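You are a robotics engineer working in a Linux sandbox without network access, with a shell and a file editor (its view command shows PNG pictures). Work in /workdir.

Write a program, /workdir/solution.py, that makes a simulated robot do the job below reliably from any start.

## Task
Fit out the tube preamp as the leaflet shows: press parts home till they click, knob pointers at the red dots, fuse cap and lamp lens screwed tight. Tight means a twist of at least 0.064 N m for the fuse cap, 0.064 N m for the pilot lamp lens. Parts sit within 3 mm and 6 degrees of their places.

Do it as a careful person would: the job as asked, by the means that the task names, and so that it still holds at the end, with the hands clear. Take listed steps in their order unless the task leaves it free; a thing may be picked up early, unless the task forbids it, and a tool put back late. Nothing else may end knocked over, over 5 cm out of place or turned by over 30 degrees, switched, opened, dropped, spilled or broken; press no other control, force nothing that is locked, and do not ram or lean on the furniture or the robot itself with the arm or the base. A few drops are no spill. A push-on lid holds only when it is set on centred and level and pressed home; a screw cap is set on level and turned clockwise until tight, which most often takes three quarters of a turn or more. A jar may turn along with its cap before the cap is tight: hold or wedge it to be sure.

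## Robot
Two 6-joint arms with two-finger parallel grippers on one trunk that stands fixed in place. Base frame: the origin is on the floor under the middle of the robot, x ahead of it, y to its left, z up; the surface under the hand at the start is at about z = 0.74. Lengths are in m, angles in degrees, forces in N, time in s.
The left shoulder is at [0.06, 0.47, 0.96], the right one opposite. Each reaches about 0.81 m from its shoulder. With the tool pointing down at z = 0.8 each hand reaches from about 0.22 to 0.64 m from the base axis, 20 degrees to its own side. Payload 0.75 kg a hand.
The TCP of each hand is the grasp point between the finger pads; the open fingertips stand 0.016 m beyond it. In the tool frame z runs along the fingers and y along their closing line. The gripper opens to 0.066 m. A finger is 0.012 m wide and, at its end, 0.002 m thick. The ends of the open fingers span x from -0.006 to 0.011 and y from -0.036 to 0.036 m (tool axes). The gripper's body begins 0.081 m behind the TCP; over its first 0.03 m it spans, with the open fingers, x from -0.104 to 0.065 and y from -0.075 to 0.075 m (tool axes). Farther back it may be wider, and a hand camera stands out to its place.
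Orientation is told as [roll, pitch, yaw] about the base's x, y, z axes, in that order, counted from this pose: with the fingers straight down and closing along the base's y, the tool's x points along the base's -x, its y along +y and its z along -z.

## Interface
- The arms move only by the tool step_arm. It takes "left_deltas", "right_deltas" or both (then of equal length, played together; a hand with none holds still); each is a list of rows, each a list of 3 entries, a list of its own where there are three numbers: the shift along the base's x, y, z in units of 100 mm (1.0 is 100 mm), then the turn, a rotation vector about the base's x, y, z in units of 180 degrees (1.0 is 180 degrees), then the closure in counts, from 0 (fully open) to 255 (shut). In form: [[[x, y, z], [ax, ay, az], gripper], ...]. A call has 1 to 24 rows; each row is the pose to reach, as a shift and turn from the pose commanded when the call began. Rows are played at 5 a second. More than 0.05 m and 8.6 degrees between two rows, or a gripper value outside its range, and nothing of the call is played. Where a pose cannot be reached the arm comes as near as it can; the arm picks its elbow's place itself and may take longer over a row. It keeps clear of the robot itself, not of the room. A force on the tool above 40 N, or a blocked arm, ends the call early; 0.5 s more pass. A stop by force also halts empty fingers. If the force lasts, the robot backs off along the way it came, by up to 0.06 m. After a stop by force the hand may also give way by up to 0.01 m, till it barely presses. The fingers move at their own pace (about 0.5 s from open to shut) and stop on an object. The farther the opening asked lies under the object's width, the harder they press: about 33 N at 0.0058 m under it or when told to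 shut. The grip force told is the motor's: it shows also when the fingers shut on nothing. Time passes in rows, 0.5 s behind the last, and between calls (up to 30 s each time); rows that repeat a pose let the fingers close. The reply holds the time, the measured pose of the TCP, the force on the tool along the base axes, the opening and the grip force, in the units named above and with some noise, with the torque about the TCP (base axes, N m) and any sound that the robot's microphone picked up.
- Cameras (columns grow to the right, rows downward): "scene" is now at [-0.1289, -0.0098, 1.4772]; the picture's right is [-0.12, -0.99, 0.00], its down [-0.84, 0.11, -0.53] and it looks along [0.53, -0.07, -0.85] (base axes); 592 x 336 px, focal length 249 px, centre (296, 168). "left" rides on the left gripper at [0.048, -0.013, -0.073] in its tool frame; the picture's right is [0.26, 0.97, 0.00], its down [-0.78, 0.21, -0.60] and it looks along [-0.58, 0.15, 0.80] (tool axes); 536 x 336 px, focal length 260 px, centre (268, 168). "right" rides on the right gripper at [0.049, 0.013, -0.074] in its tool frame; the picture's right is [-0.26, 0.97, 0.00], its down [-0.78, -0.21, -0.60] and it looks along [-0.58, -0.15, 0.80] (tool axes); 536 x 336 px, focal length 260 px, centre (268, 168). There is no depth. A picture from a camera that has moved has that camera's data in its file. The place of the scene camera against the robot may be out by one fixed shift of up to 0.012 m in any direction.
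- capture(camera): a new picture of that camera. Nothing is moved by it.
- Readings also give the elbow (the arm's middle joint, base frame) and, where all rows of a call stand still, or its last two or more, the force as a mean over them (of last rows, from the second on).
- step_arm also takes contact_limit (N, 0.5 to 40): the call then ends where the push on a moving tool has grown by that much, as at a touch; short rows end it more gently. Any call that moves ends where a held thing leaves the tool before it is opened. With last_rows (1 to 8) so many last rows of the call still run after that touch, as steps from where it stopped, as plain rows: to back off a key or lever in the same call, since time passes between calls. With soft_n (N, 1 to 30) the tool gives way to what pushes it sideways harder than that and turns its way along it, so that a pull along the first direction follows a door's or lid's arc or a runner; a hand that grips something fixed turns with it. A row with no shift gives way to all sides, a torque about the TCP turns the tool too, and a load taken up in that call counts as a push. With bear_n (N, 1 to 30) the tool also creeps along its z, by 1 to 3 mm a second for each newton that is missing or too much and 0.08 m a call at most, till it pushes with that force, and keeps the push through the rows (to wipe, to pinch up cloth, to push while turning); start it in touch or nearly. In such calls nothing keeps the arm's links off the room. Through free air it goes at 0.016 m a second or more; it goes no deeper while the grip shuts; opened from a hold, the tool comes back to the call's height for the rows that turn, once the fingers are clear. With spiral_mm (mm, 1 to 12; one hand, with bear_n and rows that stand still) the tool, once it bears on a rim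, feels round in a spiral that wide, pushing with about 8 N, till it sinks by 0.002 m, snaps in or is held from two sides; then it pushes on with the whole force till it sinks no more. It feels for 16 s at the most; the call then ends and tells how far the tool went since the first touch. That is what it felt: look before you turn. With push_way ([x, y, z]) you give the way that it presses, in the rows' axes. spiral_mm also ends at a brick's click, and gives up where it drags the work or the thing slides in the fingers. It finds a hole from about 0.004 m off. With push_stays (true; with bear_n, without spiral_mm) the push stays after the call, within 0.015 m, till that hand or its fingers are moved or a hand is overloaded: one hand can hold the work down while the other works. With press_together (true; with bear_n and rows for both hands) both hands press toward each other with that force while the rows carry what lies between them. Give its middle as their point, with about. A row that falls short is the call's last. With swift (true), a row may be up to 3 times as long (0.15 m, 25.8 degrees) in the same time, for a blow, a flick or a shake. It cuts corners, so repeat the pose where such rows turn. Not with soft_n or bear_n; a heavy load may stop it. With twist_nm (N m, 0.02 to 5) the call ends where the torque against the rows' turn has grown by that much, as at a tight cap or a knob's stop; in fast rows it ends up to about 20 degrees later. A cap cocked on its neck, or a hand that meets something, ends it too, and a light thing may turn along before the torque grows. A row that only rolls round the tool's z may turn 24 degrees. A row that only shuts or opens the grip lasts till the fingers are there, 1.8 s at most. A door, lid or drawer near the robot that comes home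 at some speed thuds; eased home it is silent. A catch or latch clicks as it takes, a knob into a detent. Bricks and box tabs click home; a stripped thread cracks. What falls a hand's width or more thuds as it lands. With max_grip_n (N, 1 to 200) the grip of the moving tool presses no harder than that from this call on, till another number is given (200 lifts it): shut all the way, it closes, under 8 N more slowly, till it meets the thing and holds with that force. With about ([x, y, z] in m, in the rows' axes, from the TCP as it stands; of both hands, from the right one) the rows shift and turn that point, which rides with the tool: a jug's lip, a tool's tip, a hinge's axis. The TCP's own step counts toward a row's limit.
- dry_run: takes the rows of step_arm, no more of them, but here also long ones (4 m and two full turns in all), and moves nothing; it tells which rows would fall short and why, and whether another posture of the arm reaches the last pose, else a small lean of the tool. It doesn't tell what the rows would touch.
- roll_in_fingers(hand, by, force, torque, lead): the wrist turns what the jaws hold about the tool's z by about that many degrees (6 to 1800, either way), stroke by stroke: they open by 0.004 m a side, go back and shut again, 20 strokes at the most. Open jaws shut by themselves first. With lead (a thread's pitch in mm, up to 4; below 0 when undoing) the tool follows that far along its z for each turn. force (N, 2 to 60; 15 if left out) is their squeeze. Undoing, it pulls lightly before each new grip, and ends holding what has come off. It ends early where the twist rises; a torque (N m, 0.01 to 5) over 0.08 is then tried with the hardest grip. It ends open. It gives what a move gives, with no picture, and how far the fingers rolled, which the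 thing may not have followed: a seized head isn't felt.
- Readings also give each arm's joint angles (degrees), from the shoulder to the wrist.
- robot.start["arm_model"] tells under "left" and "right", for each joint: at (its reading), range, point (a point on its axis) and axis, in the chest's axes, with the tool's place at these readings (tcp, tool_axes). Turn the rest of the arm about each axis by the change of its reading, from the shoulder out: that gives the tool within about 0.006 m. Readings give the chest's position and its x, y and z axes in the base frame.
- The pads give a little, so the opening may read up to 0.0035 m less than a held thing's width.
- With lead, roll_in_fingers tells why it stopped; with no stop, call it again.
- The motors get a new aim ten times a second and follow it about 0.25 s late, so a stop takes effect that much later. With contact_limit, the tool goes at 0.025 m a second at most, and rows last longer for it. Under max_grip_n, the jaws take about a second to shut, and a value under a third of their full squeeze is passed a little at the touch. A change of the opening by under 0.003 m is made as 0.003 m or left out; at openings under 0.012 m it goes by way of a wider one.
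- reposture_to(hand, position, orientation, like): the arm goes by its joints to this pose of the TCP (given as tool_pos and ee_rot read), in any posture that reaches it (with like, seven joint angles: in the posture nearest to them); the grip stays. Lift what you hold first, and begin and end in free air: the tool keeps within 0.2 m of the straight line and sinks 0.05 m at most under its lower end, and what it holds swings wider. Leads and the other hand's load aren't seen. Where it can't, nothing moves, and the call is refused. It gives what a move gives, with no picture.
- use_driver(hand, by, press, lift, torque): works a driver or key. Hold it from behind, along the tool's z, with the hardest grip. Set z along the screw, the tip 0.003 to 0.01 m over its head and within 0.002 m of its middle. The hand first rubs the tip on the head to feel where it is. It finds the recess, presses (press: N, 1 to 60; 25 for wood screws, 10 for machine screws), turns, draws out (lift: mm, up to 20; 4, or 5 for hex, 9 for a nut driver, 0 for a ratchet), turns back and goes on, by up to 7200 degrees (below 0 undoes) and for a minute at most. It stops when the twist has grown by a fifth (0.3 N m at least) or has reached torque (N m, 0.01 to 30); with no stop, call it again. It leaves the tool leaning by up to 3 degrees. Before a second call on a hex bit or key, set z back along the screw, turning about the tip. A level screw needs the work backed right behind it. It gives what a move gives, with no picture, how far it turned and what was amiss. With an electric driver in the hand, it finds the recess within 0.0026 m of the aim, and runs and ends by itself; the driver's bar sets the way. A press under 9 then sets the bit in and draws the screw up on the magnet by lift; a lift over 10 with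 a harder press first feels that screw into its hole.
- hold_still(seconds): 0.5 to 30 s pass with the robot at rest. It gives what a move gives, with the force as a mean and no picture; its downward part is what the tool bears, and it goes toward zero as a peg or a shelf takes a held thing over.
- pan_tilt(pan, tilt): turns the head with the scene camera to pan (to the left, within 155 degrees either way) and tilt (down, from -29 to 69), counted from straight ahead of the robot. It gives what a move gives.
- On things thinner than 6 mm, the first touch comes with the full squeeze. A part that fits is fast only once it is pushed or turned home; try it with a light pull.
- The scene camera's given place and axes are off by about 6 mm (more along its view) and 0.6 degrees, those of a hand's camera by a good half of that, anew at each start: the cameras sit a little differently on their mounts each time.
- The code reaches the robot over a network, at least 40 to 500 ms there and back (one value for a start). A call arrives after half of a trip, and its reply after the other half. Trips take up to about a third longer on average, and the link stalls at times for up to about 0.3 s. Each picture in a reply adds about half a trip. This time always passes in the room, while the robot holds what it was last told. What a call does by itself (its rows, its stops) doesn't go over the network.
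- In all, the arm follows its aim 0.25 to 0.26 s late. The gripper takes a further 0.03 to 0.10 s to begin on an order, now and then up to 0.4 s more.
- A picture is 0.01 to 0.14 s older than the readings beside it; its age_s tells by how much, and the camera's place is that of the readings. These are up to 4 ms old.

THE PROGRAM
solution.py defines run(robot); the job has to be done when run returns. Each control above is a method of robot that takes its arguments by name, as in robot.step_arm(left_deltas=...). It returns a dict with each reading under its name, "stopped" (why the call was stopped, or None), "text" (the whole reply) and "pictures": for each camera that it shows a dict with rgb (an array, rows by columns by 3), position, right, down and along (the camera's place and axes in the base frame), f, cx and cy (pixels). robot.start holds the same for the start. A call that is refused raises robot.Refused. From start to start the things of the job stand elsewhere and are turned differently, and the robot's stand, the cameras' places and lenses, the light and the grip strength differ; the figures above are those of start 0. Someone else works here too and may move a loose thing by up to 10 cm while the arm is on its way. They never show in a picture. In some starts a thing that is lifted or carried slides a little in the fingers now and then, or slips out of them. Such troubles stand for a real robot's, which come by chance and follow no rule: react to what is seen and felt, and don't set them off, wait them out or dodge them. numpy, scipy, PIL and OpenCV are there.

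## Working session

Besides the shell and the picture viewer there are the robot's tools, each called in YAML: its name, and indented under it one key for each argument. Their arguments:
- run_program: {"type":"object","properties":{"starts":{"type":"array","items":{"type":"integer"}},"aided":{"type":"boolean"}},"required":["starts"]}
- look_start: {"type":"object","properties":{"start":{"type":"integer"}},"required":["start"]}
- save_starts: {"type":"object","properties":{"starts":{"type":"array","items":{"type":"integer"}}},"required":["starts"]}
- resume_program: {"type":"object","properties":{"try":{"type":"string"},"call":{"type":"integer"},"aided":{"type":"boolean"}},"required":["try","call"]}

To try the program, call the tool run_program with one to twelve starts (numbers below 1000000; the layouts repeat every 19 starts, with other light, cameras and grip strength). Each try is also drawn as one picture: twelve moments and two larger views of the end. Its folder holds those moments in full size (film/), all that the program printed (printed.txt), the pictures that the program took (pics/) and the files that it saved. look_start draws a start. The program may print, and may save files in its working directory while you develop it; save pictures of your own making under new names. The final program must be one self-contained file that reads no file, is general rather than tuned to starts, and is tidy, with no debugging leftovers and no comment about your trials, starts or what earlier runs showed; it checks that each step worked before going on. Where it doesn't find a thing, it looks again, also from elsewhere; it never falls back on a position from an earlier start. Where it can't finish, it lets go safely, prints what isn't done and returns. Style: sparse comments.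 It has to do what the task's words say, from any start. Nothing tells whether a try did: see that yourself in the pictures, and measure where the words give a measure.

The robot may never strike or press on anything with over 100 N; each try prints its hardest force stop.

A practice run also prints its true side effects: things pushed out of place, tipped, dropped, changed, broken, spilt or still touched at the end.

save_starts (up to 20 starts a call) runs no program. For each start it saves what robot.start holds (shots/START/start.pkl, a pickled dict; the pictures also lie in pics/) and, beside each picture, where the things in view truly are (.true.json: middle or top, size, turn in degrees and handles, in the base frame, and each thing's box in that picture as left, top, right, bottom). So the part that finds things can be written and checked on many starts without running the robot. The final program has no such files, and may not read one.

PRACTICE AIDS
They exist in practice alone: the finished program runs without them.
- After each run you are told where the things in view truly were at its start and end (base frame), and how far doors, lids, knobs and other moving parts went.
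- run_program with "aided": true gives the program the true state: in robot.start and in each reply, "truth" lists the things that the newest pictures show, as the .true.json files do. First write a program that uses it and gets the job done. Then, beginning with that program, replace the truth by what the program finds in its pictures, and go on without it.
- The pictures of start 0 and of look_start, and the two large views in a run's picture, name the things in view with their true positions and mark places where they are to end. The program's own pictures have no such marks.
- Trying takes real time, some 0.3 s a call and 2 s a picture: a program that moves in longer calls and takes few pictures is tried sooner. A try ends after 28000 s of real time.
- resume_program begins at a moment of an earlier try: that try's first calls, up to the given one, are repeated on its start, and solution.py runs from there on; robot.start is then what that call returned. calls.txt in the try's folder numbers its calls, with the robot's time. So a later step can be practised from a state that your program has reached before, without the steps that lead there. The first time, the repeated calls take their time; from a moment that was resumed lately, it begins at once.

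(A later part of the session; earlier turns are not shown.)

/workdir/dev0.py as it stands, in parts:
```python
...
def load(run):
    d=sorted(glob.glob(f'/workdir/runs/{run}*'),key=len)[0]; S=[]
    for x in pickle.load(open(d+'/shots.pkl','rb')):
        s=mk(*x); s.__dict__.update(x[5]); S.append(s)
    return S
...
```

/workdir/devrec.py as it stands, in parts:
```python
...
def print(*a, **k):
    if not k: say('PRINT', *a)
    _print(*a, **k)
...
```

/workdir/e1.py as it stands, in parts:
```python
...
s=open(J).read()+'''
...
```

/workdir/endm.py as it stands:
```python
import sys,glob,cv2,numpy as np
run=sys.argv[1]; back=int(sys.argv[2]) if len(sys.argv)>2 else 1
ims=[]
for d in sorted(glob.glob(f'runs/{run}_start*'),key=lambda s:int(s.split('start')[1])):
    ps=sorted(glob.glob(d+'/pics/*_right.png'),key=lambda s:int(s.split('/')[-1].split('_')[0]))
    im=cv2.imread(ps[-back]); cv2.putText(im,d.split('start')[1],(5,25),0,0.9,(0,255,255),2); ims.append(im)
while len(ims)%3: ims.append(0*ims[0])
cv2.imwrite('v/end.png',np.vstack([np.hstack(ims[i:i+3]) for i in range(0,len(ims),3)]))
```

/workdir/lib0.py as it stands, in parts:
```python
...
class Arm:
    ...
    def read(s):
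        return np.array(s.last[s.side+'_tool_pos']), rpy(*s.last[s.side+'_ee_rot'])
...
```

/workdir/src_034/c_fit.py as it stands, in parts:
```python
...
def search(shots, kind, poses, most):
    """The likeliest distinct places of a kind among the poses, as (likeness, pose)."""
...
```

run_program:
  starts: [78,79,80,81,82,83,84,104,1207,5309,20431,777013]

```text
start 78: the program ran to its end; ended at 1196 s after 645 calls; force stops 0; side effects: none; picture: runs/036_start78/film.png
truly, at the start (base frame, m): preamp chassis middle [0.529, 0.05, 0.808], turned -90.0 degrees; small vacuum tube middle [0.489, 0.35, 0.788], turned -90.0 degrees; tube shield middle [0.679, -0.165, 0.783], turned -90.0 degrees; small vacuum tube middle [0.489, 0.285, 0.788], turned -90.0 degrees; tube shield middle [0.679, -0.225, 0.783], turned -90.0 degrees; small vacuum tube middle [0.549, 0.35, 0.788], turned -90.0 degrees; tube shield middle [0.617, -0.165, 0.783], turned -90.0 degrees; small vacuum tube middle [0.549, 0.285, 0.788], turned -90.0 degrees; tube shield middle [0.617, -0.225, 0.783], turned -90.0 degrees; input transformer middle [0.619, 0.355, 0.788], turned -90.0 degrees; input transformer middle [0.619, 0.28, 0.788], turned -90.0 degrees; large rectifier tube middle [0.682, 0.318, 0.8], turned -90.0 degrees; gain knob middle [0.544, -0.165, 0.761], turned -90.0 degrees; level knob middle [0.544, -0.225, 0.761], turned -90.0 degrees; gain knob middle [0.479, -0.165, 0.761], turned -90.0 degrees; level knob middle [0.479, -0.225, 0.761], turned -90.0 degrees
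truly, at the end (base frame, m): preamp chassis middle [0.529, 0.051, 0.808], turned -90.0 degrees; tube shield middle [0.531, 0.179, 0.834], turned -91.0 degrees; tube shield middle [0.531, 0.129, 0.834], turned -88.0 degrees; tube shield middle [0.531, 0.079, 0.834], turned -89.0 degrees; tube shield middle [0.531, 0.029, 0.834], turned -89.0 degrees; input transformer middle [0.591, 0.101, 0.833], turned -90.0 degrees; input transformer middle [0.591, 0.166, 0.833], turned -91.0 degrees; large rectifier tube middle [0.591, 0.029, 0.844], turned -90.0 degrees; gain knob middle [0.467, 0.071, 0.814], turned -91.0 degrees; level knob middle [0.467, 0.021, 0.814], turned -91.0 degrees; gain knob middle [0.467, 0.179, 0.814], turned -87.0 degrees; level knob middle [0.467, 0.129, 0.814], turned -90.0 degrees; fuse cap middle [0.471, -0.08, 0.826], turned -67.0 degrees; pilot lamp lens middle [0.471, -0.032, 0.815], turned -63.0 degrees; tube preamp work board middle [0.574, 0.05, 0.753], turned -90.0 degrees
All parts are fitted.

start 79: the program ran to its end; ended at 1228 s after 626 calls; force stops 0; side effects: none; picture: runs/036_start79/film.png
truly, at the start (base frame, m): preamp chassis middle [0.539, 0.056, 0.808], turned -88.0 degrees; small vacuum tube middle [0.489, 0.354, 0.788], turned -88.0 degrees; tube shield middle [0.697, -0.154, 0.783], turned -88.0 degrees; small vacuum tube middle [0.491, 0.289, 0.788], turned -88.0 degrees; tube shield middle [0.699, -0.214, 0.783], turned -88.0 degrees; small vacuum tube middle [0.549, 0.356, 0.788], turned -88.0 degrees; tube shield middle [0.635, -0.156, 0.783], turned -88.0 degrees; small vacuum tube middle [0.551, 0.291, 0.788], turned -88.0 degrees; tube shield middle [0.637, -0.216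, 0.783], turned -88.0 degrees; input transformer middle [0.618, 0.364, 0.788], turned -88.0 degrees; input transformer middle [0.621, 0.289, 0.788], turned -88.0 degrees; large rectifier tube middle [0.683, 0.329, 0.8], turned -88.0 degrees; gain knob middle [0.562, -0.158, 0.761], turned -88.0 degrees; level knob middle [0.564, -0.218, 0.761], turned -88.0 degrees; gain knob middle [0.497, -0.161, 0.761], turned -88.0 degrees; level knob middle [0.499, -0.221, 0.761], turned -88.0 degrees
truly, at the end (base frame, m): preamp chassis middle [0.539, 0.056, 0.808], turned -88.0 degrees; tube shield middle [0.537, 0.184, 0.834], turned -87.0 degrees; tube shield middle [0.538, 0.134, 0.834], turned -89.0 degrees; tube shield middle [0.54, 0.084, 0.834], turned -91.0 degrees; tube shield middle [0.542, 0.034, 0.834], turned -86.0 degrees; input transformer middle [0.599, 0.108, 0.833], turned -88.0 degrees; input transformer middle [0.597, 0.173, 0.833], turned -88.0 degrees; large rectifier tube middle [0.602, 0.036, 0.844], turned -87.0 degrees; gain knob middle [0.476, 0.074, 0.814], turned -88.0 degrees; level knob middle [0.478, 0.024, 0.814], turned -88.0 degrees; gain knob middle [0.473, 0.182, 0.814], turned -88.0 degrees; level knob middle [0.474, 0.132, 0.814], turned -87.0 degrees; fuse cap middle [0.485, -0.077, 0.826], turned -66.0 degrees; pilot lamp lens middle [0.484, -0.029, 0.815], turned -61.0 degrees; tube preamp work board middle [0.584, 0.058, 0.753], turned -88.0 degrees
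All parts are fitted.

start 80: the program ran to its end; ended at 1176 s after 651 calls; force stops 0; side effects: none; picture: runs/036_start80/film.png
truly, at the start (base frame, m): preamp chassis middle [0.525, 0.057, 0.808], turned -87.0 degrees; small vacuum tube middle [0.471, 0.355, 0.788], turned -87.0 degrees; tube shield middle [0.685, -0.151, 0.783], turned -87.0 degrees; small vacuum tube middle [0.474, 0.29, 0.788], turned -87.0 degrees; tube shield middle [0.688, -0.211, 0.783], turned -87.0 degrees; small vacuum tube middle [0.531, 0.358, 0.788], turned -87.0 degrees; tube shield middle [0.623, -0.154, 0.783], turned -87.0 degrees; small vacuum tube middle [0.534, 0.293, 0.788], turned -87.0 degrees; tube shield middle [0.626, -0.214, 0.783], turned -87.0 degrees; input transformer middle [0.6, 0.366, 0.788], turned -87.0 degrees; input transformer middle [0.604, 0.291, 0.788], turned -87.0 degrees; large rectifier tube middle [0.665, 0.332, 0.8], turned -87.0 degrees; gain knob middle [0.55, -0.157, 0.761], turned -87.0 degrees; level knob middle [0.553, -0.217, 0.761], turned -87.0 degrees; gain knob middle [0.485, -0.16, 0.761], turned -87.0 degrees; level knob middle [0.488, -0.22, 0.761], turned -87.0 degrees
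truly, at the end (base frame, m): preamp chassis middle [0.524, 0.057, 0.808], turned -87.0 degrees; tube shield middle [0.52, 0.185, 0.834], turned -85.0 degrees; tube shield middle [0.523, 0.135, 0.834], turned -90.0 degrees; tube shield middle [0.525, 0.085, 0.834], turned -83.0 degrees; tube shield middle [0.527, 0.035, 0.834], turned -99.0 degrees; input transformer middle [0.584, 0.109, 0.833], turned -88.0 degrees; input transformer middle [0.581, 0.174, 0.833], turned -89.0 degrees; large rectifier tube middle [0.587, 0.038, 0.844], turned -87.0 degrees; gain knob middle [0.461, 0.074, 0.814], turned -86.0 degrees; level knob middle [0.464, 0.024, 0.814], turned -87.0 degrees; gain knob middle [0.457, 0.182, 0.814], turned -87.0 degrees; level knob middle [0.459, 0.132, 0.814], turned -86.0 degrees; fuse cap middle [0.472, -0.077, 0.826], turned -64.0 degrees; pilot lamp lens middle [0.47, -0.029, 0.815], turned -61.0 degrees; tube preamp work board middle [0.57, 0.059, 0.753], turned -87.0 degrees
GAIN 1: the gain knob is no longer where it was
All parts are fitted.

start 81: the program ran to its end; ended at 1435 s after 685 calls; force stops 0; side effects: none; picture: runs/036_start81/film.png
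truly, at the start (base frame, m): preamp chassis middle [0.529, 0.05, 0.808], turned -90.0 degrees; small vacuum tube middle [0.489, 0.35, 0.788], turned -90.0 degrees; tube shield middle [0.679, -0.165, 0.783], turned -90.0 degrees; small vacuum tube middle [0.489, 0.285, 0.788], turned -90.0 degrees; tube shield middle [0.679, -0.225, 0.783], turned -90.0 degrees; small vacuum tube middle [0.549, 0.35, 0.788], turned -90.0 degrees; tube shield middle [0.617, -0.165, 0.783], turned -90.0 degrees; small vacuum tube middle [0.549, 0.285, 0.788], turned -90.0 degrees; tube shield middle [0.617, -0.225, 0.783], turned -90.0 degrees; input transformer middle [0.619, 0.355, 0.788], turned -90.0 degrees; input transformer middle [0.619, 0.28, 0.788], turned -90.0 degrees; large rectifier tube middle [0.682, 0.318, 0.8], turned -90.0 degrees; gain knob middle [0.544, -0.165, 0.761], turned -90.0 degrees; level knob middle [0.544, -0.225, 0.761], turned -90.0 degrees; gain knob middle [0.479, -0.165, 0.761], turned -90.0 degrees; level knob middle [0.479, -0.225, 0.761], turned -90.0 degrees
truly, at the end (base frame, m): preamp chassis middle [0.529, 0.05, 0.808], turned -90.0 degrees; tube shield middle [0.531, 0.178, 0.834], turned -90.0 degrees; tube shield middle [0.531, 0.128, 0.834], turned -85.0 degrees; tube shield middle [0.531, 0.078, 0.834], turned -86.0 degrees; tube shield middle [0.531, 0.028, 0.834], turned -90.0 degrees; input transformer middle [0.591, 0.1, 0.833], turned -90.0 degrees; input transformer middle [0.591, 0.165, 0.833], turned -90.0 degrees; large rectifier tube middle [0.591, 0.028, 0.844], turned -91.0 degrees; gain knob middle [0.467, 0.07, 0.814], turned -90.0 degrees; level knob middle [0.467, 0.02, 0.814], turned -91.0 degrees; gain knob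 middle [0.467, 0.178, 0.814], turned -89.0 degrees; level knob middle [0.467, 0.128, 0.814], turned -88.0 degrees; fuse cap middle [0.471, -0.081, 0.826], turned -81.0 degrees; pilot lamp lens middle [0.471, -0.033, 0.815], turned -59.0 degrees; tube preamp work board middle [0.574, 0.05, 0.753], turned -90.0 degrees
All parts are fitted.

start 82: the program ran to its end; ended at 1358 s after 711 calls; force stops 0; side effects: none; picture: runs/036_start82/film.png
truly, at the start (base frame, m): preamp chassis middle [0.529, 0.05, 0.808], turned -90.0 degrees; small vacuum tube middle [0.489, 0.35, 0.788], turned -90.0 degrees; tube shield middle [0.679, -0.165, 0.783], turned -90.0 degrees; small vacuum tube middle [0.489, 0.285, 0.788], turned -90.0 degrees; tube shield middle [0.679, -0.225, 0.783], turned -90.0 degrees; small vacuum tube middle [0.549, 0.35, 0.788], turned -90.0 degrees; tube shield middle [0.617, -0.165, 0.783], turned -90.0 degrees; small vacuum tube middle [0.549, 0.285, 0.788], turned -90.0 degrees; tube shield middle [0.617, -0.225, 0.783], turned -90.0 degrees; input transformer middle [0.619, 0.355, 0.788], turned -90.0 degrees; input transformer middle [0.619, 0.28, 0.788], turned -90.0 degrees; large rectifier tube middle [0.682, 0.318, 0.8], turned -90.0 degrees; gain knob middle [0.544, -0.165, 0.761], turned -90.0 degrees; level knob middle [0.544, -0.225, 0.761], turned -90.0 degrees; gain knob middle [0.479, -0.165, 0.761], turned -90.0 degrees; level knob middle [0.479, -0.225, 0.761], turned -90.0 degrees
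truly, at the end (base frame, m): preamp chassis middle [0.529, 0.05, 0.808], turned -90.0 degrees; tube shield middle [0.531, 0.178, 0.834], turned -90.0 degrees; tube shield middle [0.531, 0.128, 0.834], turned -89.0 degrees; tube shield middle [0.531, 0.078, 0.834], turned -105.0 degrees; tube shield middle [0.531, 0.028, 0.834], turned -88.0 degrees; input transformer middle [0.591, 0.1, 0.833], turned -90.0 degrees; input transformer middle [0.591, 0.165, 0.833], turned -90.0 degrees; large rectifier tube middle [0.591, 0.028, 0.844], turned -90.0 degrees; gain knob middle [0.467, 0.07, 0.814], turned -89.0 degrees; level knob middle [0.467, 0.02, 0.814], turned -90.0 degrees; gain knob middle [0.467, 0.178, 0.814], turned -90.0 degrees; level knob middle [0.467, 0.128, 0.814], turned -89.0 degrees; fuse cap middle [0.471, -0.081, 0.826], turned -66.0 degrees; tube preamp work board middle [0.574, 0.05, 0.753], turned -90.0 degrees
V1: the tube shield has caught on the rim of its socket
GAIN 1: the gain knob is no longer where it was
All parts are fitted.

start 83: the program ran to its end; ended at 1444 s after 625 calls; force stops 0; side effects: none; picture: runs/036_start83/film.png
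truly, at the start (base frame, m): preamp chassis middle [0.529, 0.05, 0.808], turned -90.0 degrees; ceramic fuse middle [0.479, -0.285, 0.768], turned -90.0 degrees; small vacuum tube middle [0.489, 0.35, 0.788], turned -90.0 degrees; tube shield middle [0.679, -0.165, 0.783], turned -90.0 degrees; small vacuum tube middle [0.489, 0.285, 0.788], turned -90.0 degrees; tube shield middle [0.679, -0.225, 0.783], turned -90.0 degrees; small vacuum tube middle [0.549, 0.35, 0.788], turned -90.0 degrees; tube shield middle [0.617, -0.165, 0.783], turned -90.0 degrees; small vacuum tube middle [0.549, 0.285, 0.788], turned -90.0 degrees; tube shield middle [0.617, -0.225, 0.783], turned -90.0 degrees; input transformer middle [0.619, 0.355, 0.788], turned -90.0 degrees; input transformer middle [0.619, 0.28, 0.788], turned -90.0 degrees; large rectifier tube middle [0.682, 0.318, 0.8], turned -90.0 degrees; gain knob middle [0.544, -0.165, 0.761], turned -90.0 degrees; level knob middle [0.544, -0.225, 0.761], turned -90.0 degrees; gain knob middle [0.479, -0.165, 0.761], turned -90.0 degrees
truly, at the end (base frame, m): preamp chassis middle [0.529, 0.051, 0.808], turned -90.0 degrees; tube shield middle [0.531, 0.179, 0.834], turned -91.0 degrees; tube shield middle [0.531, 0.129, 0.834], turned -112.0 degrees; tube shield middle [0.531, 0.079, 0.834], turned -87.0 degrees; tube shield middle [0.531, 0.029, 0.834], turned -88.0 degrees; input transformer middle [0.591, 0.101, 0.833], turned -90.0 degrees; input transformer middle [0.591, 0.166, 0.833], turned -91.0 degrees; large rectifier tube middle [0.591, 0.029, 0.844], turned -88.0 degrees; gain knob middle [0.467, 0.071, 0.814], turned -88.0 degrees; level knob middle [0.467, 0.021, 0.814], turned -89.0 degrees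; gain knob middle [0.467, 0.179, 0.814], turned -90.0 degrees; level knob middle [0.467, 0.129, 0.814], turned -91.0 degrees; fuse cap middle [0.471, -0.08, 0.826], turned -62.0 degrees; tube preamp work board middle [0.574, 0.051, 0.753], turned -90.0 degrees
All parts are fitted.

start 84: the program ran to its end; ended at 1323 s after 639 calls; force stops 1, the hardest at 40 N; side effects: none; picture: runs/036_start84/film.png
truly, at the start (base frame, m): preamp chassis middle [0.515, 0.029, 0.808], turned -90.0 degrees; small vacuum tube middle [0.476, 0.329, 0.788], turned -90.0 degrees; tube shield middle [0.665, -0.187, 0.783], turned -90.0 degrees; small vacuum tube middle [0.476, 0.264, 0.788], turned -90.0 degrees; tube shield middle [0.665, -0.247, 0.783], turned -90.0 degrees; small vacuum tube middle [0.536, 0.329, 0.788], turned -90.0 degrees; tube shield middle [0.603, -0.186, 0.783], turned -90.0 degrees; small vacuum tube middle [0.536, 0.264, 0.788], turned -90.0 degrees; tube shield middle [0.603, -0.246, 0.783], turned -90.0 degrees; input transformer middle [0.606, 0.334, 0.788], turned -90.0 degrees; input transformer middle [0.606, 0.259, 0.788], turned -90.0 degrees; large rectifier tube middle [0.669, 0.296, 0.8], turned -90.0 degrees; gain knob middle [0.53, -0.186, 0.761], turned -90.0 degrees; level knob middle [0.53, -0.246, 0.761], turned -90.0 degrees; gain knob middle [0.465, -0.186, 0.761], turned -90.0 degrees; level knob middle [0.465, -0.246, 0.761], turned -90.0 degrees
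truly, at the end (base frame, m): preamp chassis middle [0.514, 0.028, 0.808], turned -90.0 degrees; tube shield middle [0.517, 0.156, 0.834], turned -92.0 degrees; tube shield middle [0.516, 0.106, 0.834], turned -93.0 degrees; tube shield middle [0.516, 0.056, 0.834], turned -85.0 degrees; tube shield middle [0.516, 0.006, 0.834], turned -90.0 degrees; input transformer middle [0.576, 0.078, 0.833], turned -91.0 degrees; input transformer middle [0.577, 0.143, 0.833], turned -91.0 degrees; large rectifier tube middle [0.576, 0.006, 0.844], turned -91.0 degrees; gain knob middle [0.452, 0.049, 0.814], turned -89.0 degrees; level knob middle [0.452, -0.001, 0.814], turned -90.0 degrees; gain knob middle [0.453, 0.157, 0.814], turned -90.0 degrees; level knob middle [0.452, 0.107, 0.814], turned -90.0 degrees; fuse cap middle [0.455, -0.102, 0.826], turned -64.0 degrees; tube preamp work board middle [0.56, 0.029, 0.753], turned -90.0 degrees
GAIN 1: the gain knob is no longer where it was
All parts are fitted.

start 104: the program ran to its end; ended at 1175 s after 635 calls; force stops 0; side effects: none; picture: runs/036_start104/film.png
truly, at the start (base frame, m): preamp chassis middle [0.528, 0.061, 0.808], turned -92.0 degrees; small vacuum tube middle [0.499, 0.363, 0.788], turned -92.0 degrees; tube shield middle [0.67, -0.159, 0.783], turned -92.0 degrees; small vacuum tube middle [0.496, 0.298, 0.788], turned -92.0 degrees; tube shield middle [0.667, -0.219, 0.783], turned -92.0 degrees; small vacuum tube middle [0.559, 0.36, 0.788], turned -92.0 degrees; tube shield middle [0.608, -0.157, 0.783], turned -92.0 degrees; small vacuum tube middle [0.556, 0.295, 0.788], turned -92.0 degrees; tube shield middle [0.605, -0.217, 0.783], turned -92.0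 degrees; input transformer middle [0.629, 0.363, 0.788], turned -92.0 degrees; input transformer middle [0.626, 0.288, 0.788], turned -92.0 degrees; large rectifier tube middle [0.691, 0.323, 0.8], turned -92.0 degrees; gain knob middle [0.535, -0.154, 0.761], turned -92.0 degrees; level knob middle [0.532, -0.214, 0.761], turned -92.0 degrees; gain knob middle [0.47, -0.152, 0.761], turned -92.0 degrees; level knob middle [0.468, -0.212, 0.761], turned -92.0 degrees
truly, at the end (base frame, m): preamp chassis middle [0.528, 0.062, 0.808], turned -92.0 degrees; tube shield middle [0.535, 0.19, 0.834], turned -90.0 degrees; tube shield middle [0.533, 0.14, 0.834], turned -90.0 degrees; tube shield middle [0.531, 0.09, 0.834], turned -91.0 degrees; tube shield middle [0.529, 0.04, 0.834], turned -94.0 degrees; input transformer middle [0.592, 0.11, 0.833], turned -93.0 degrees; input transformer middle [0.594, 0.175, 0.833], turned -94.0 degrees; large rectifier tube middle [0.589, 0.038, 0.844], turned -92.0 degrees; gain knob middle [0.467, 0.084, 0.814], turned -92.0 degrees; level knob middle [0.465, 0.035, 0.814], turned -91.0 degrees; gain knob middle [0.471, 0.192, 0.814], turned -91.0 degrees; level knob middle [0.469, 0.142, 0.814], turned -94.0 degrees; fuse cap middle [0.465, -0.067, 0.826], turned -75.0 degrees; pilot lamp lens middle [0.467, -0.019, 0.815], turned -59.0 degrees; tube preamp work board middle [0.573, 0.06, 0.753], turned -92.0 degrees
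All parts are fitted.

start 1207: the program ran to its end; ended at 1569 s after 792 calls; force stops 0; side effects: none; picture: runs/036_start1207/film.png
truly, at the start (base frame, m): preamp chassis middle [0.533, 0.064, 0.808], turned -92.0 degrees; small vacuum tube middle [0.503, 0.365, 0.788], turned -92.0 degrees; tube shield middle [0.676, -0.156, 0.783], turned -92.0 degrees; small vacuum tube middle [0.501, 0.3, 0.788], turned -92.0 degrees; tube shield middle [0.675, -0.216, 0.783], turned -92.0 degrees; small vacuum tube middle [0.563, 0.363, 0.788], turned -92.0 degrees; tube shield middle [0.615, -0.154, 0.783], turned -92.0 degrees; small vacuum tube middle [0.561, 0.298, 0.788], turned -92.0 degrees; tube shield middle [0.613, -0.214, 0.783], turned -92.0 degrees; input transformer middle [0.633, 0.366, 0.788], turned -92.0 degrees; input transformer middle [0.631, 0.291, 0.788], turned -92.0 degrees; large rectifier tube middle [0.695, 0.327, 0.8], turned -92.0 degrees; gain knob middle [0.542, -0.151, 0.761], turned -92.0 degrees; level knob middle [0.54, -0.211, 0.761], turned -92.0 degrees; gain knob middle [0.477, -0.149, 0.761], turned -92.0 degrees; level knob middle [0.475, -0.209, 0.761], turned -92.0 degrees
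truly, at the end (base frame, m): preamp chassis middle [0.534, 0.065, 0.808], turned -92.0 degrees; tube shield middle [0.541, 0.193, 0.834], turned -104.0 degrees; tube shield middle [0.539, 0.143, 0.834], turned -106.0 degrees; tube shield middle [0.537, 0.093, 0.834], turned -82.0 degrees; tube shield middle [0.536, 0.043, 0.834], turned -91.0 degrees; input transformer middle [0.598, 0.113, 0.833], turned -41.0 degrees; input transformer middle [0.6, 0.178, 0.833], turned -92.0 degrees; large rectifier tube middle [0.596, 0.041, 0.844], turned -91.0 degrees; gain knob middle [0.473, 0.087, 0.814], turned -92.0 degrees; level knob middle [0.472, 0.037, 0.814], turned -91.0 degrees; gain knob middle [0.477, 0.195, 0.814], turned -92.0 degrees; level knob middle [0.475, 0.145, 0.814], turned -92.0 degrees; fuse cap middle [0.472, -0.064, 0.826], turned -64.0 degrees; tube preamp work board middle [0.579, 0.064, 0.753], turned -92.0 degrees
INPUT 2: the input transformer has left the fingers
All parts are fitted.

start 5309: the program ran to its end; ended at 1528 s after 712 calls; force stops 0; side effects: none; picture: runs/036_start5309/film.png
truly, at the start (base frame, m): preamp chassis middle [0.515, 0.029, 0.808], turned -90.0 degrees; small vacuum tube middle [0.476, 0.329, 0.788], turned -90.0 degrees; tube shield middle [0.665, -0.187, 0.783], turned -90.0 degrees; small vacuum tube middle [0.476, 0.264, 0.788], turned -90.0 degrees; tube shield middle [0.664, -0.247, 0.783], turned -90.0 degrees; small vacuum tube middle [0.536, 0.329, 0.788], turned -90.0 degrees; tube shield middle [0.603, -0.187, 0.783], turned -90.0 degrees; small vacuum tube middle [0.536, 0.264, 0.788], turned -90.0 degrees; tube shield middle [0.602, -0.247, 0.783], turned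 -90.0 degrees; input transformer middle [0.606, 0.333, 0.788], turned -90.0 degrees; input transformer middle [0.606, 0.258, 0.788], turned -90.0 degrees; large rectifier tube middle [0.669, 0.296, 0.8], turned -90.0 degrees; gain knob middle [0.53, -0.186, 0.761], turned -90.0 degrees; level knob middle [0.529, -0.246, 0.761], turned -90.0 degrees; gain knob middle [0.465, -0.186, 0.761], turned -90.0 degrees; level knob middle [0.464, -0.246, 0.761], turned -90.0 degrees
truly, at the end (base frame, m): preamp chassis middle [0.514, 0.028, 0.808], turned -90.0 degrees; tube shield middle [0.517, 0.156, 0.834], turned -93.0 degrees; tube shield middle [0.516, 0.106, 0.834], turned -106.0 degrees; tube shield middle [0.516, 0.056, 0.834], turned -88.0 degrees; tube shield middle [0.516, 0.006, 0.834], turned -97.0 degrees; input transformer middle [0.576, 0.078, 0.833], turned -90.0 degrees; input transformer middle [0.577, 0.143, 0.833], turned -90.0 degrees; large rectifier tube middle [0.576, 0.006, 0.844], turned -90.0 degrees; gain knob middle [0.452, 0.048, 0.814], turned -88.0 degrees; level knob middle [0.452, -0.002, 0.814], turned -89.0 degrees; gain knob middle [0.453, 0.156, 0.814], turned -90.0 degrees; level knob middle [0.452, 0.106, 0.814], turned -91.0 degrees; fuse cap middle [0.455, -0.103, 0.826], turned -71.0 degrees; pilot lamp lens middle [0.455, -0.055, 0.815], turned -62.0 degrees; tube preamp work board middle [0.56, 0.028, 0.753], turned -90.0 degrees
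RECTIFIER: the rectifier does not go in
All parts are fitted.

start 20431: the program ran to its end; ended at 1198 s after 671 calls; force stops 0; side effects: none; picture: runs/036_start20431/film.png
truly, at the start (base frame, m): preamp chassis middle [0.529, 0.05, 0.808], turned -90.0 degrees; small vacuum tube middle [0.489, 0.35, 0.788], turned -90.0 degrees; tube shield middle [0.679, -0.165, 0.783], turned -90.0 degrees; small vacuum tube middle [0.489, 0.285, 0.788], turned -90.0 degrees; tube shield middle [0.679, -0.225, 0.783], turned -90.0 degrees; small vacuum tube middle [0.549, 0.35, 0.788], turned -90.0 degrees; tube shield middle [0.617, -0.165, 0.783], turned -90.0 degrees; small vacuum tube middle [0.549, 0.285, 0.788], turned -90.0 degrees; tube shield middle [0.617, -0.225, 0.783], turned -90.0 degrees; input transformer middle [0.619, 0.355, 0.788], turned -90.0 degrees; input transformer middle [0.619, 0.28, 0.788], turned -90.0 degrees; large rectifier tube middle [0.682, 0.318, 0.8], turned -90.0 degrees; gain knob middle [0.544, -0.165, 0.761], turned -90.0 degrees; level knob middle [0.544, -0.225, 0.761], turned -90.0 degrees; gain knob middle [0.479, -0.165, 0.761], turned -90.0 degrees; level knob middle [0.479, -0.225, 0.761], turned -90.0 degrees
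truly, at the end (base frame, m): preamp chassis middle [0.529, 0.05, 0.808], turned -90.0 degrees; tube shield middle [0.531, 0.178, 0.834], turned -89.0 degrees; tube shield middle [0.531, 0.128, 0.834], turned -90.0 degrees; tube shield middle [0.531, 0.078, 0.834], turned -90.0 degrees; tube shield middle [0.53, 0.028, 0.834], turned -90.0 degrees; input transformer middle [0.591, 0.1, 0.833], turned -90.0 degrees; input transformer middle [0.591, 0.165, 0.833], turned -90.0 degrees; large rectifier tube middle [0.59, 0.028, 0.844], turned -93.0 degrees; gain knob middle [0.467, 0.07, 0.814], turned -89.0 degrees; level knob middle [0.466, 0.02, 0.814], turned -90.0 degrees; gain knob middle [0.467, 0.178, 0.814], turned -89.0 degrees; level knob middle [0.467, 0.128, 0.814], turned -89.0 degrees; fuse cap middle [0.47, -0.081, 0.826], turned -66.0 degrees; pilot lamp lens middle [0.47, -0.033, 0.815], turned -60.0 degrees; tube preamp work board middle [0.574, 0.05, 0.753], turned -90.0 degrees
LEVEL 1: the level knob is no longer where it was
All parts are fitted.

start 777013: the program ran to its end; ended at 1303 s after 730 calls; force stops 0; side effects: none; picture: runs/036_start777013/film.png
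truly, at the start (base frame, m): preamp chassis middle [0.515, 0.029, 0.808], turned -90.0 degrees; small vacuum tube middle [0.476, 0.329, 0.788], turned -90.0 degrees; tube shield middle [0.665, -0.187, 0.783], turned -90.0 degrees; small vacuum tube middle [0.476, 0.264, 0.788], turned -90.0 degrees; tube shield middle [0.665, -0.247, 0.783], turned -90.0 degrees; small vacuum tube middle [0.536, 0.329, 0.788], turned -90.0 degrees; tube shield middle [0.603, -0.186, 0.783], turned -90.0 degrees; small vacuum tube middle [0.536, 0.264, 0.788], turned -90.0 degrees; tube shield middle [0.603, -0.246, 0.783], turned -90.0 degrees; input transformer middle [0.606, 0.334, 0.788], turned -90.0 degrees; input transformer middle [0.606, 0.259, 0.788], turned -90.0 degrees; large rectifier tube middle [0.669, 0.296, 0.8], turned -90.0 degrees; gain knob middle [0.53, -0.186, 0.761], turned -90.0 degrees; level knob middle [0.53, -0.246, 0.761], turned -90.0 degrees; gain knob middle [0.465, -0.186, 0.761], turned -90.0 degrees; level knob middle [0.465, -0.246, 0.761], turned -90.0 degrees
truly, at the end (base frame, m): preamp chassis middle [0.514, 0.028, 0.808], turned -90.0 degrees; tube shield middle [0.517, 0.156, 0.834], turned -78.0 degrees; tube shield middle [0.517, 0.106, 0.834], turned -90.0 degrees; tube shield middle [0.517, 0.056, 0.834], turned -86.0 degrees; tube shield middle [0.516, 0.006, 0.834], turned -121.0 degrees; input transformer middle [0.577, 0.078, 0.833], turned -90.0 degrees; input transformer middle [0.577, 0.143, 0.833], turned -91.0 degrees; large rectifier tube middle [0.576, 0.006, 0.844], turned -85.0 degrees; gain knob middle [0.453, 0.049, 0.814], turned -91.0 degrees; level knob middle [0.452, -0.001, 0.814], turned -90.0 degrees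; gain knob middle [0.453, 0.157, 0.814], turned -90.0 degrees; level knob middle [0.453, 0.107, 0.814], turned -92.0 degrees; fuse cap middle [0.456, -0.102, 0.826], turned -66.0 degrees; pilot lamp lens middle [0.456, -0.054, 0.815], turned -63.0 degrees; tube preamp work board middle [0.56, 0.029, 0.753], turned -90.0 degrees
RECTIFIER: the rectifier does not go in
GAIN 2: the gain knob is no longer where it was
All parts are fitted.
```

```bash
cd /workdir && python3 endm.py 036 2 && cp v/end.png v/end36.png; ls runs/036_start1207/film; sed -n 1,3p runs/036_start1207/calls.txt
```

```text
00_0s.png
01_47s.png
02_108s.png
03_165s.png
04_241s.png
05_376s.png
06_525s.png
07_809s.png
08_946s.png
09_1110s.png
10_1369s.png
11_1569s.png
1 1.5 s reposture_to
2 3.4 s reposture_to
3 8.0 s step_arm
```

View /workdir/v/end36.png

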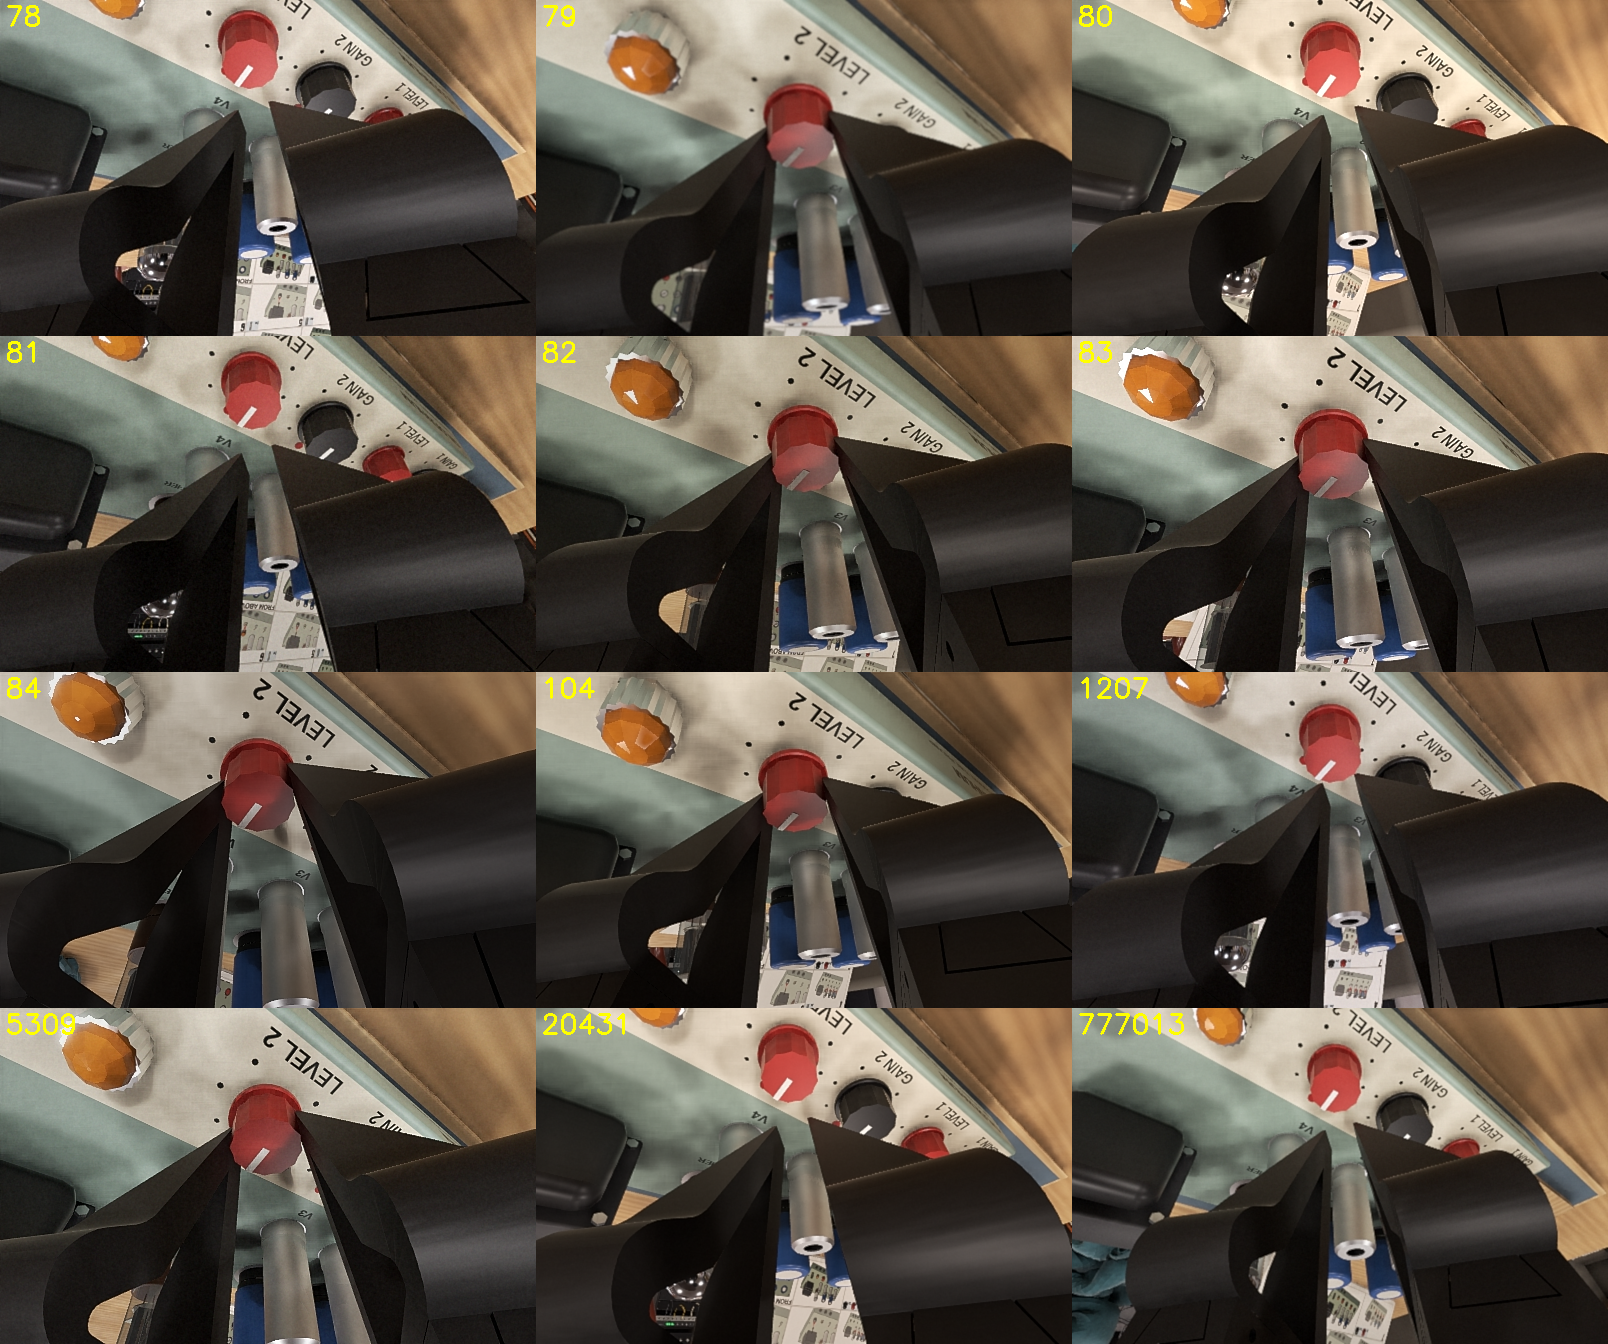

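View /workdir/runs/036_start1207/film.png

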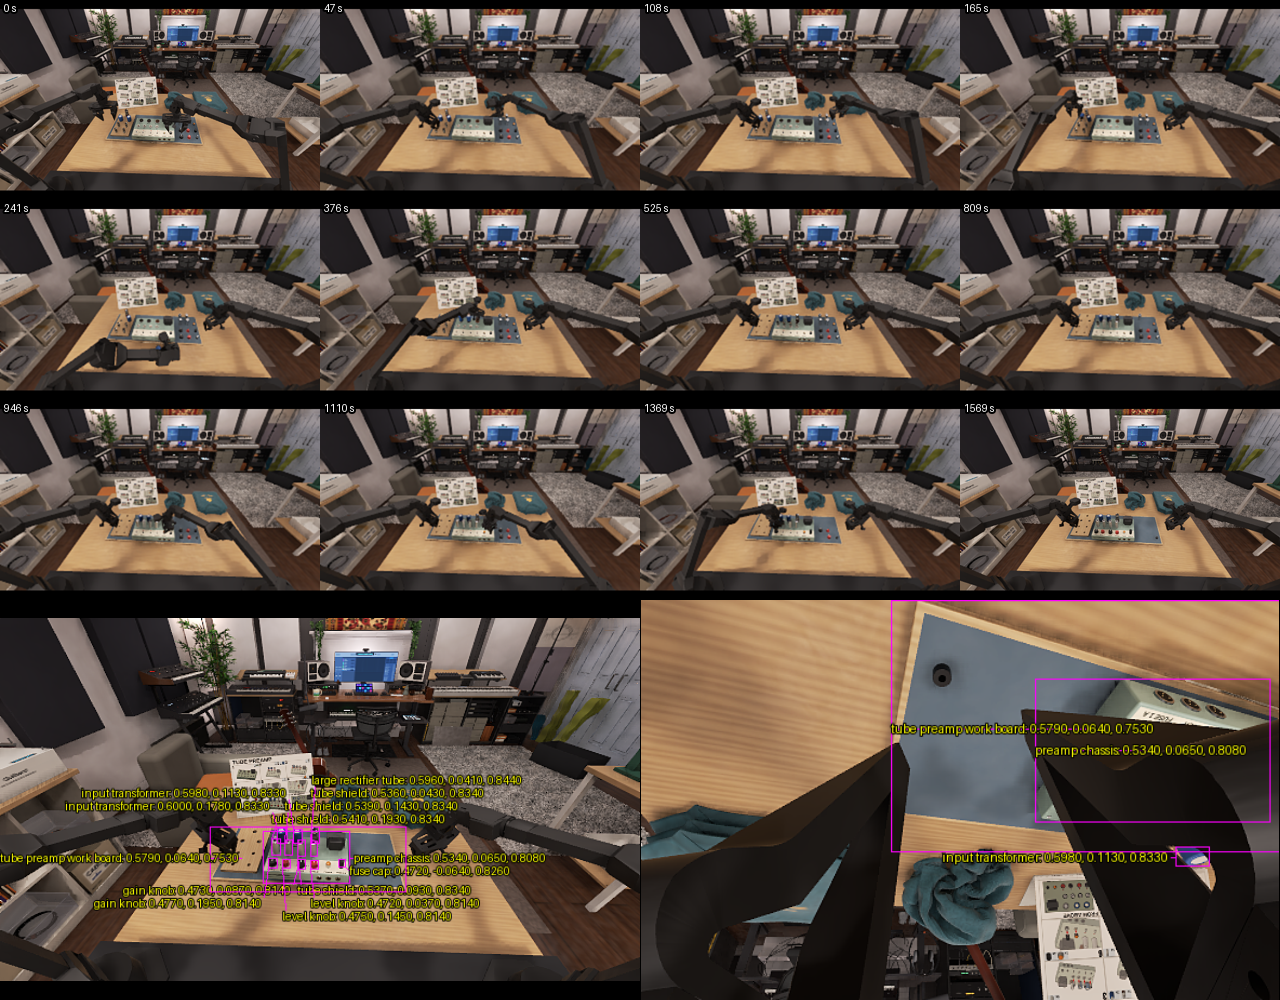

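```bash
cd /workdir && python3 - <<'F'
import glob,cv2,numpy as np,re
T={int(l.split()[0]):float(l.split()[1]) for l in open('runs/036_start1207/calls.txt') if l.split()[0].isdigit()}
P=[p for p in sorted(glob.glob('runs/036_start1207/pics/*.png'))]
print(len(P))
sel=[(T.get(int(re.search(r'(\d+)_\w+\.png',p)[1]),0),p) for p in P]
sel=[s for s in sel if 100<s[0]<345]
print([(t,p[-13:]) for t,p in sel])
sel=sel[-20:]
out=[]
for t,p in sel:
    im=cv2.resize(cv2.imread(p),(402,252),interpolation=cv2.INTER_AREA); cv2.putText(im,'%.0f'%t,(3,18),0,.6,(0,255,255),1); out.append(im)
cv2.imwrite('v/a.png',np.vstack([np.hstack(out[i:i+4]) for i in range(0,20,4)]))
F
```

```text
228
[(104.5, '/045_left.png'), (108.0, '/047_left.png'), (120.6, '/050_left.png'), (125.2, '054_right.png'), (130.4, '057_right.png'), (133.6, '059_right.png'), (139.6, '062_right.png'), (147.7, '/066_left.png'), (164.6, '/068_left.png'), (168.3, '/071_left.png'), (189.9, '/078_left.png'), (199.2, '/081_left.png'), (205.9, '/083_left.png'), (211.5, '/086_left.png'), (218.9, '/089_left.png'), (222.5, '/091_left.png'), (238.7, '/094_left.png'), (242.8, '/097_left.png'), (245.4, '/099_left.png'), (248.8, '/101_left.png'), (262.2, '/107_left.png'), (274.4, '/113_left.png'), (277.9, '/115_left.png'), (291.2, '/118_left.png'), (295.4, '/122_left.png'), (300.1, '/125_left.png'), (307.6, '/128_left.png'), (310.6, '/130_left.png'), (317.2, '/135_left.png'), (328.9, '/141_left.png'), (331.1, '/143_left.png'), (334.8, '/146_left.png'), (336.7, '/148_left.png'), (341.7, '/151_left.png'), (344.8, '/153_left.png')]
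```

View /workdir/v/a.png

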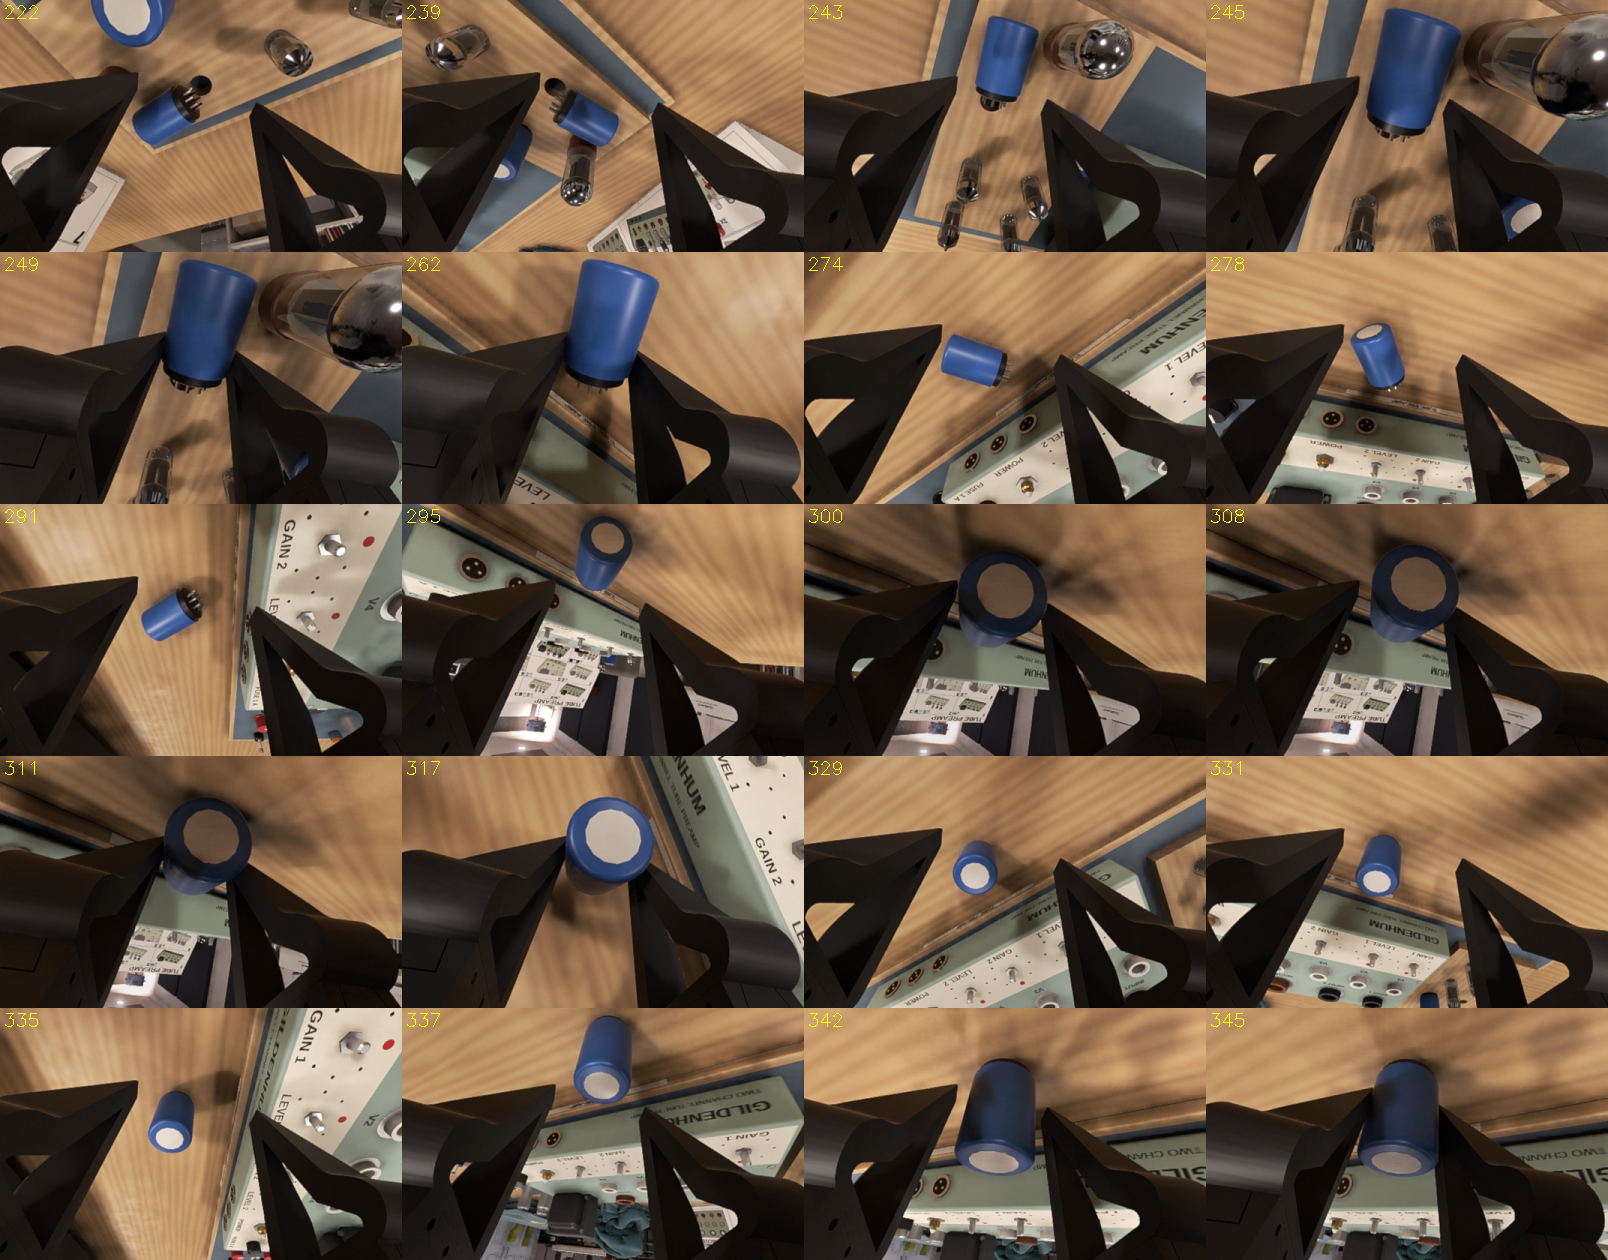

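```bash
cd /workdir && python3 - <<'F'
import glob,re
for d in sorted(glob.glob('runs/02[0-9]_start*')+glob.glob('runs/030_start*')):
    try: L=open(d+'/log.txt').read().split('\n')
    except: continue
    for part in ('lens','cap'):
        l=[x for x in L if re.match(r'\s*\d+ '+part+' ',x)]
        st=[re.search(r'stroke (-?\d+)',x)[1] for x in l if re.search(r' stroke -?\d',x)]
        if not st: continue
        y0=[re.search(r'\| err .* yaw (-?\d+)',x) for x in l if 'locate' in x]; y0=[m[1] for m in y0 if m]
        ye=[re.search(r'\| err .* yaw (-?\d+)',x) for x in l if ':down' in x and 'load' in x]; ye=[m[1] for m in ye if m]
        y1=[re.search(r'\| err .* yaw (-?\d+)',x) for x in l if 'inspect' in x]; y1=[m[1] for m in y1 if m]
        if part=='lens': print(d[5:],part,'loose',y0[-1:],'entered',ye[-1:],'end',y1,'strokes',' '.join(st))
F
```

```text
025_start9 lens loose [] entered ['50'] end [] strokes -2 -0 1 1 0 1 -1 1 4 13 15
028_start6 lens loose [] entered [] end [] strokes 1 1 3 0 2 2 2 3 6 23 21
029_start11 lens loose [] entered [] end [] strokes 0 -1 1 1 3 0 1 -0 5 20 23
030_start5 lens loose ['0'] entered [] end [] strokes -2 -1 -1 -3 -2 -1 1 0 7 21 20
```

```bash
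cd /workdir && python3 - <<'F'
import glob,json,numpy as np
from scipy.spatial.transform import Rotation as Ro
END={66:(-92,-61,.466,-.019),67:(-92,-69,.472,-.017),68:(-90,-62,.471,-.033),69:(-92,-61,.468,-.02),70:(-90,-60,.472,-.032),71:(-90,-62,.471,-.033),72:(-91,-61,.464,-.018),73:(-90,-62,.471,-.032),74:(-88,-63,.464,-.027),76:(-91,-62,.459,-.021),77:(-90,-48,.467,-.029)}
A=np.array([[-.26,.97,0],[-.78,-.21,-.6],[-.58,-.15,.8]]); c=np.array([.049,.013,-.074])
for n,(y0,y1,x,y) in END.items():
    S=[]
    for p in sorted(glob.glob(f'runs/034_start{n}/pics/*_right.json')):
        j=json.load(open(p)); C=np.array([j['right'],j['down'],j['along']]).T; R=C@A
        S.append((R,np.array(j['position'])-R@c))
    i=next(k for k in range(20,len(S)) if np.hypot(S[k][1][0]-x,S[k][1][1]-y)<.022 and S[k][1][2]<.87)
    D=S[i+1][0]@S[i-1][0].T; turn=np.degrees(np.arctan2(D[1,0],D[0,0]))
    print(n,'taken at',S[i-1][1].round(3),'carried turn %.0f'%turn,'entry %.0f'%(y0+turn),'end',y1,'screwed (mod 360) %.0f'%((y1-y0-turn)))
F
```

```text
66 taken at [ 0.604 -0.274  0.772] carried turn 30 entry -62 end -61 screwed (mod 360) 1
67 taken at [ 0.659 -0.189  0.772] carried turn 19 entry -73 end -69 screwed (mod 360) 4
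68 taken at [ 0.619 -0.283  0.77 ] carried turn 27 entry -63 end -62 screwed (mod 360) 1
69 taken at [ 0.607 -0.278  0.771] carried turn 31 entry -61 end -61 screwed (mod 360) 0
70 taken at [ 0.622 -0.287  0.77 ] carried turn 27 entry -63 end -60 screwed (mod 360) 3
71 taken at [ 0.622 -0.283  0.773] carried turn 28 entry -62 end -62 screwed (mod 360) -0
72 taken at [ 0.608 -0.274  0.77 ] carried turn 29 entry -62 end -61 screwed (mod 360) 1
73 taken at [ 0.621 -0.281  0.772] carried turn 27 entry -63 end -62 screwed (mod 360) 1
74 taken at [ 0.622 -0.278  0.769] carried turn 26 entry -62 end -63 screwed (mod 360) -1
76 taken at [ 0.605 -0.276  0.773] carried turn 30 entry -61 end -62 screwed (mod 360) -1
77 taken at [ 0.669 -0.279  0.77 ] carried turn 37 entry -53 end -48 screwed (mod 360) 5
```

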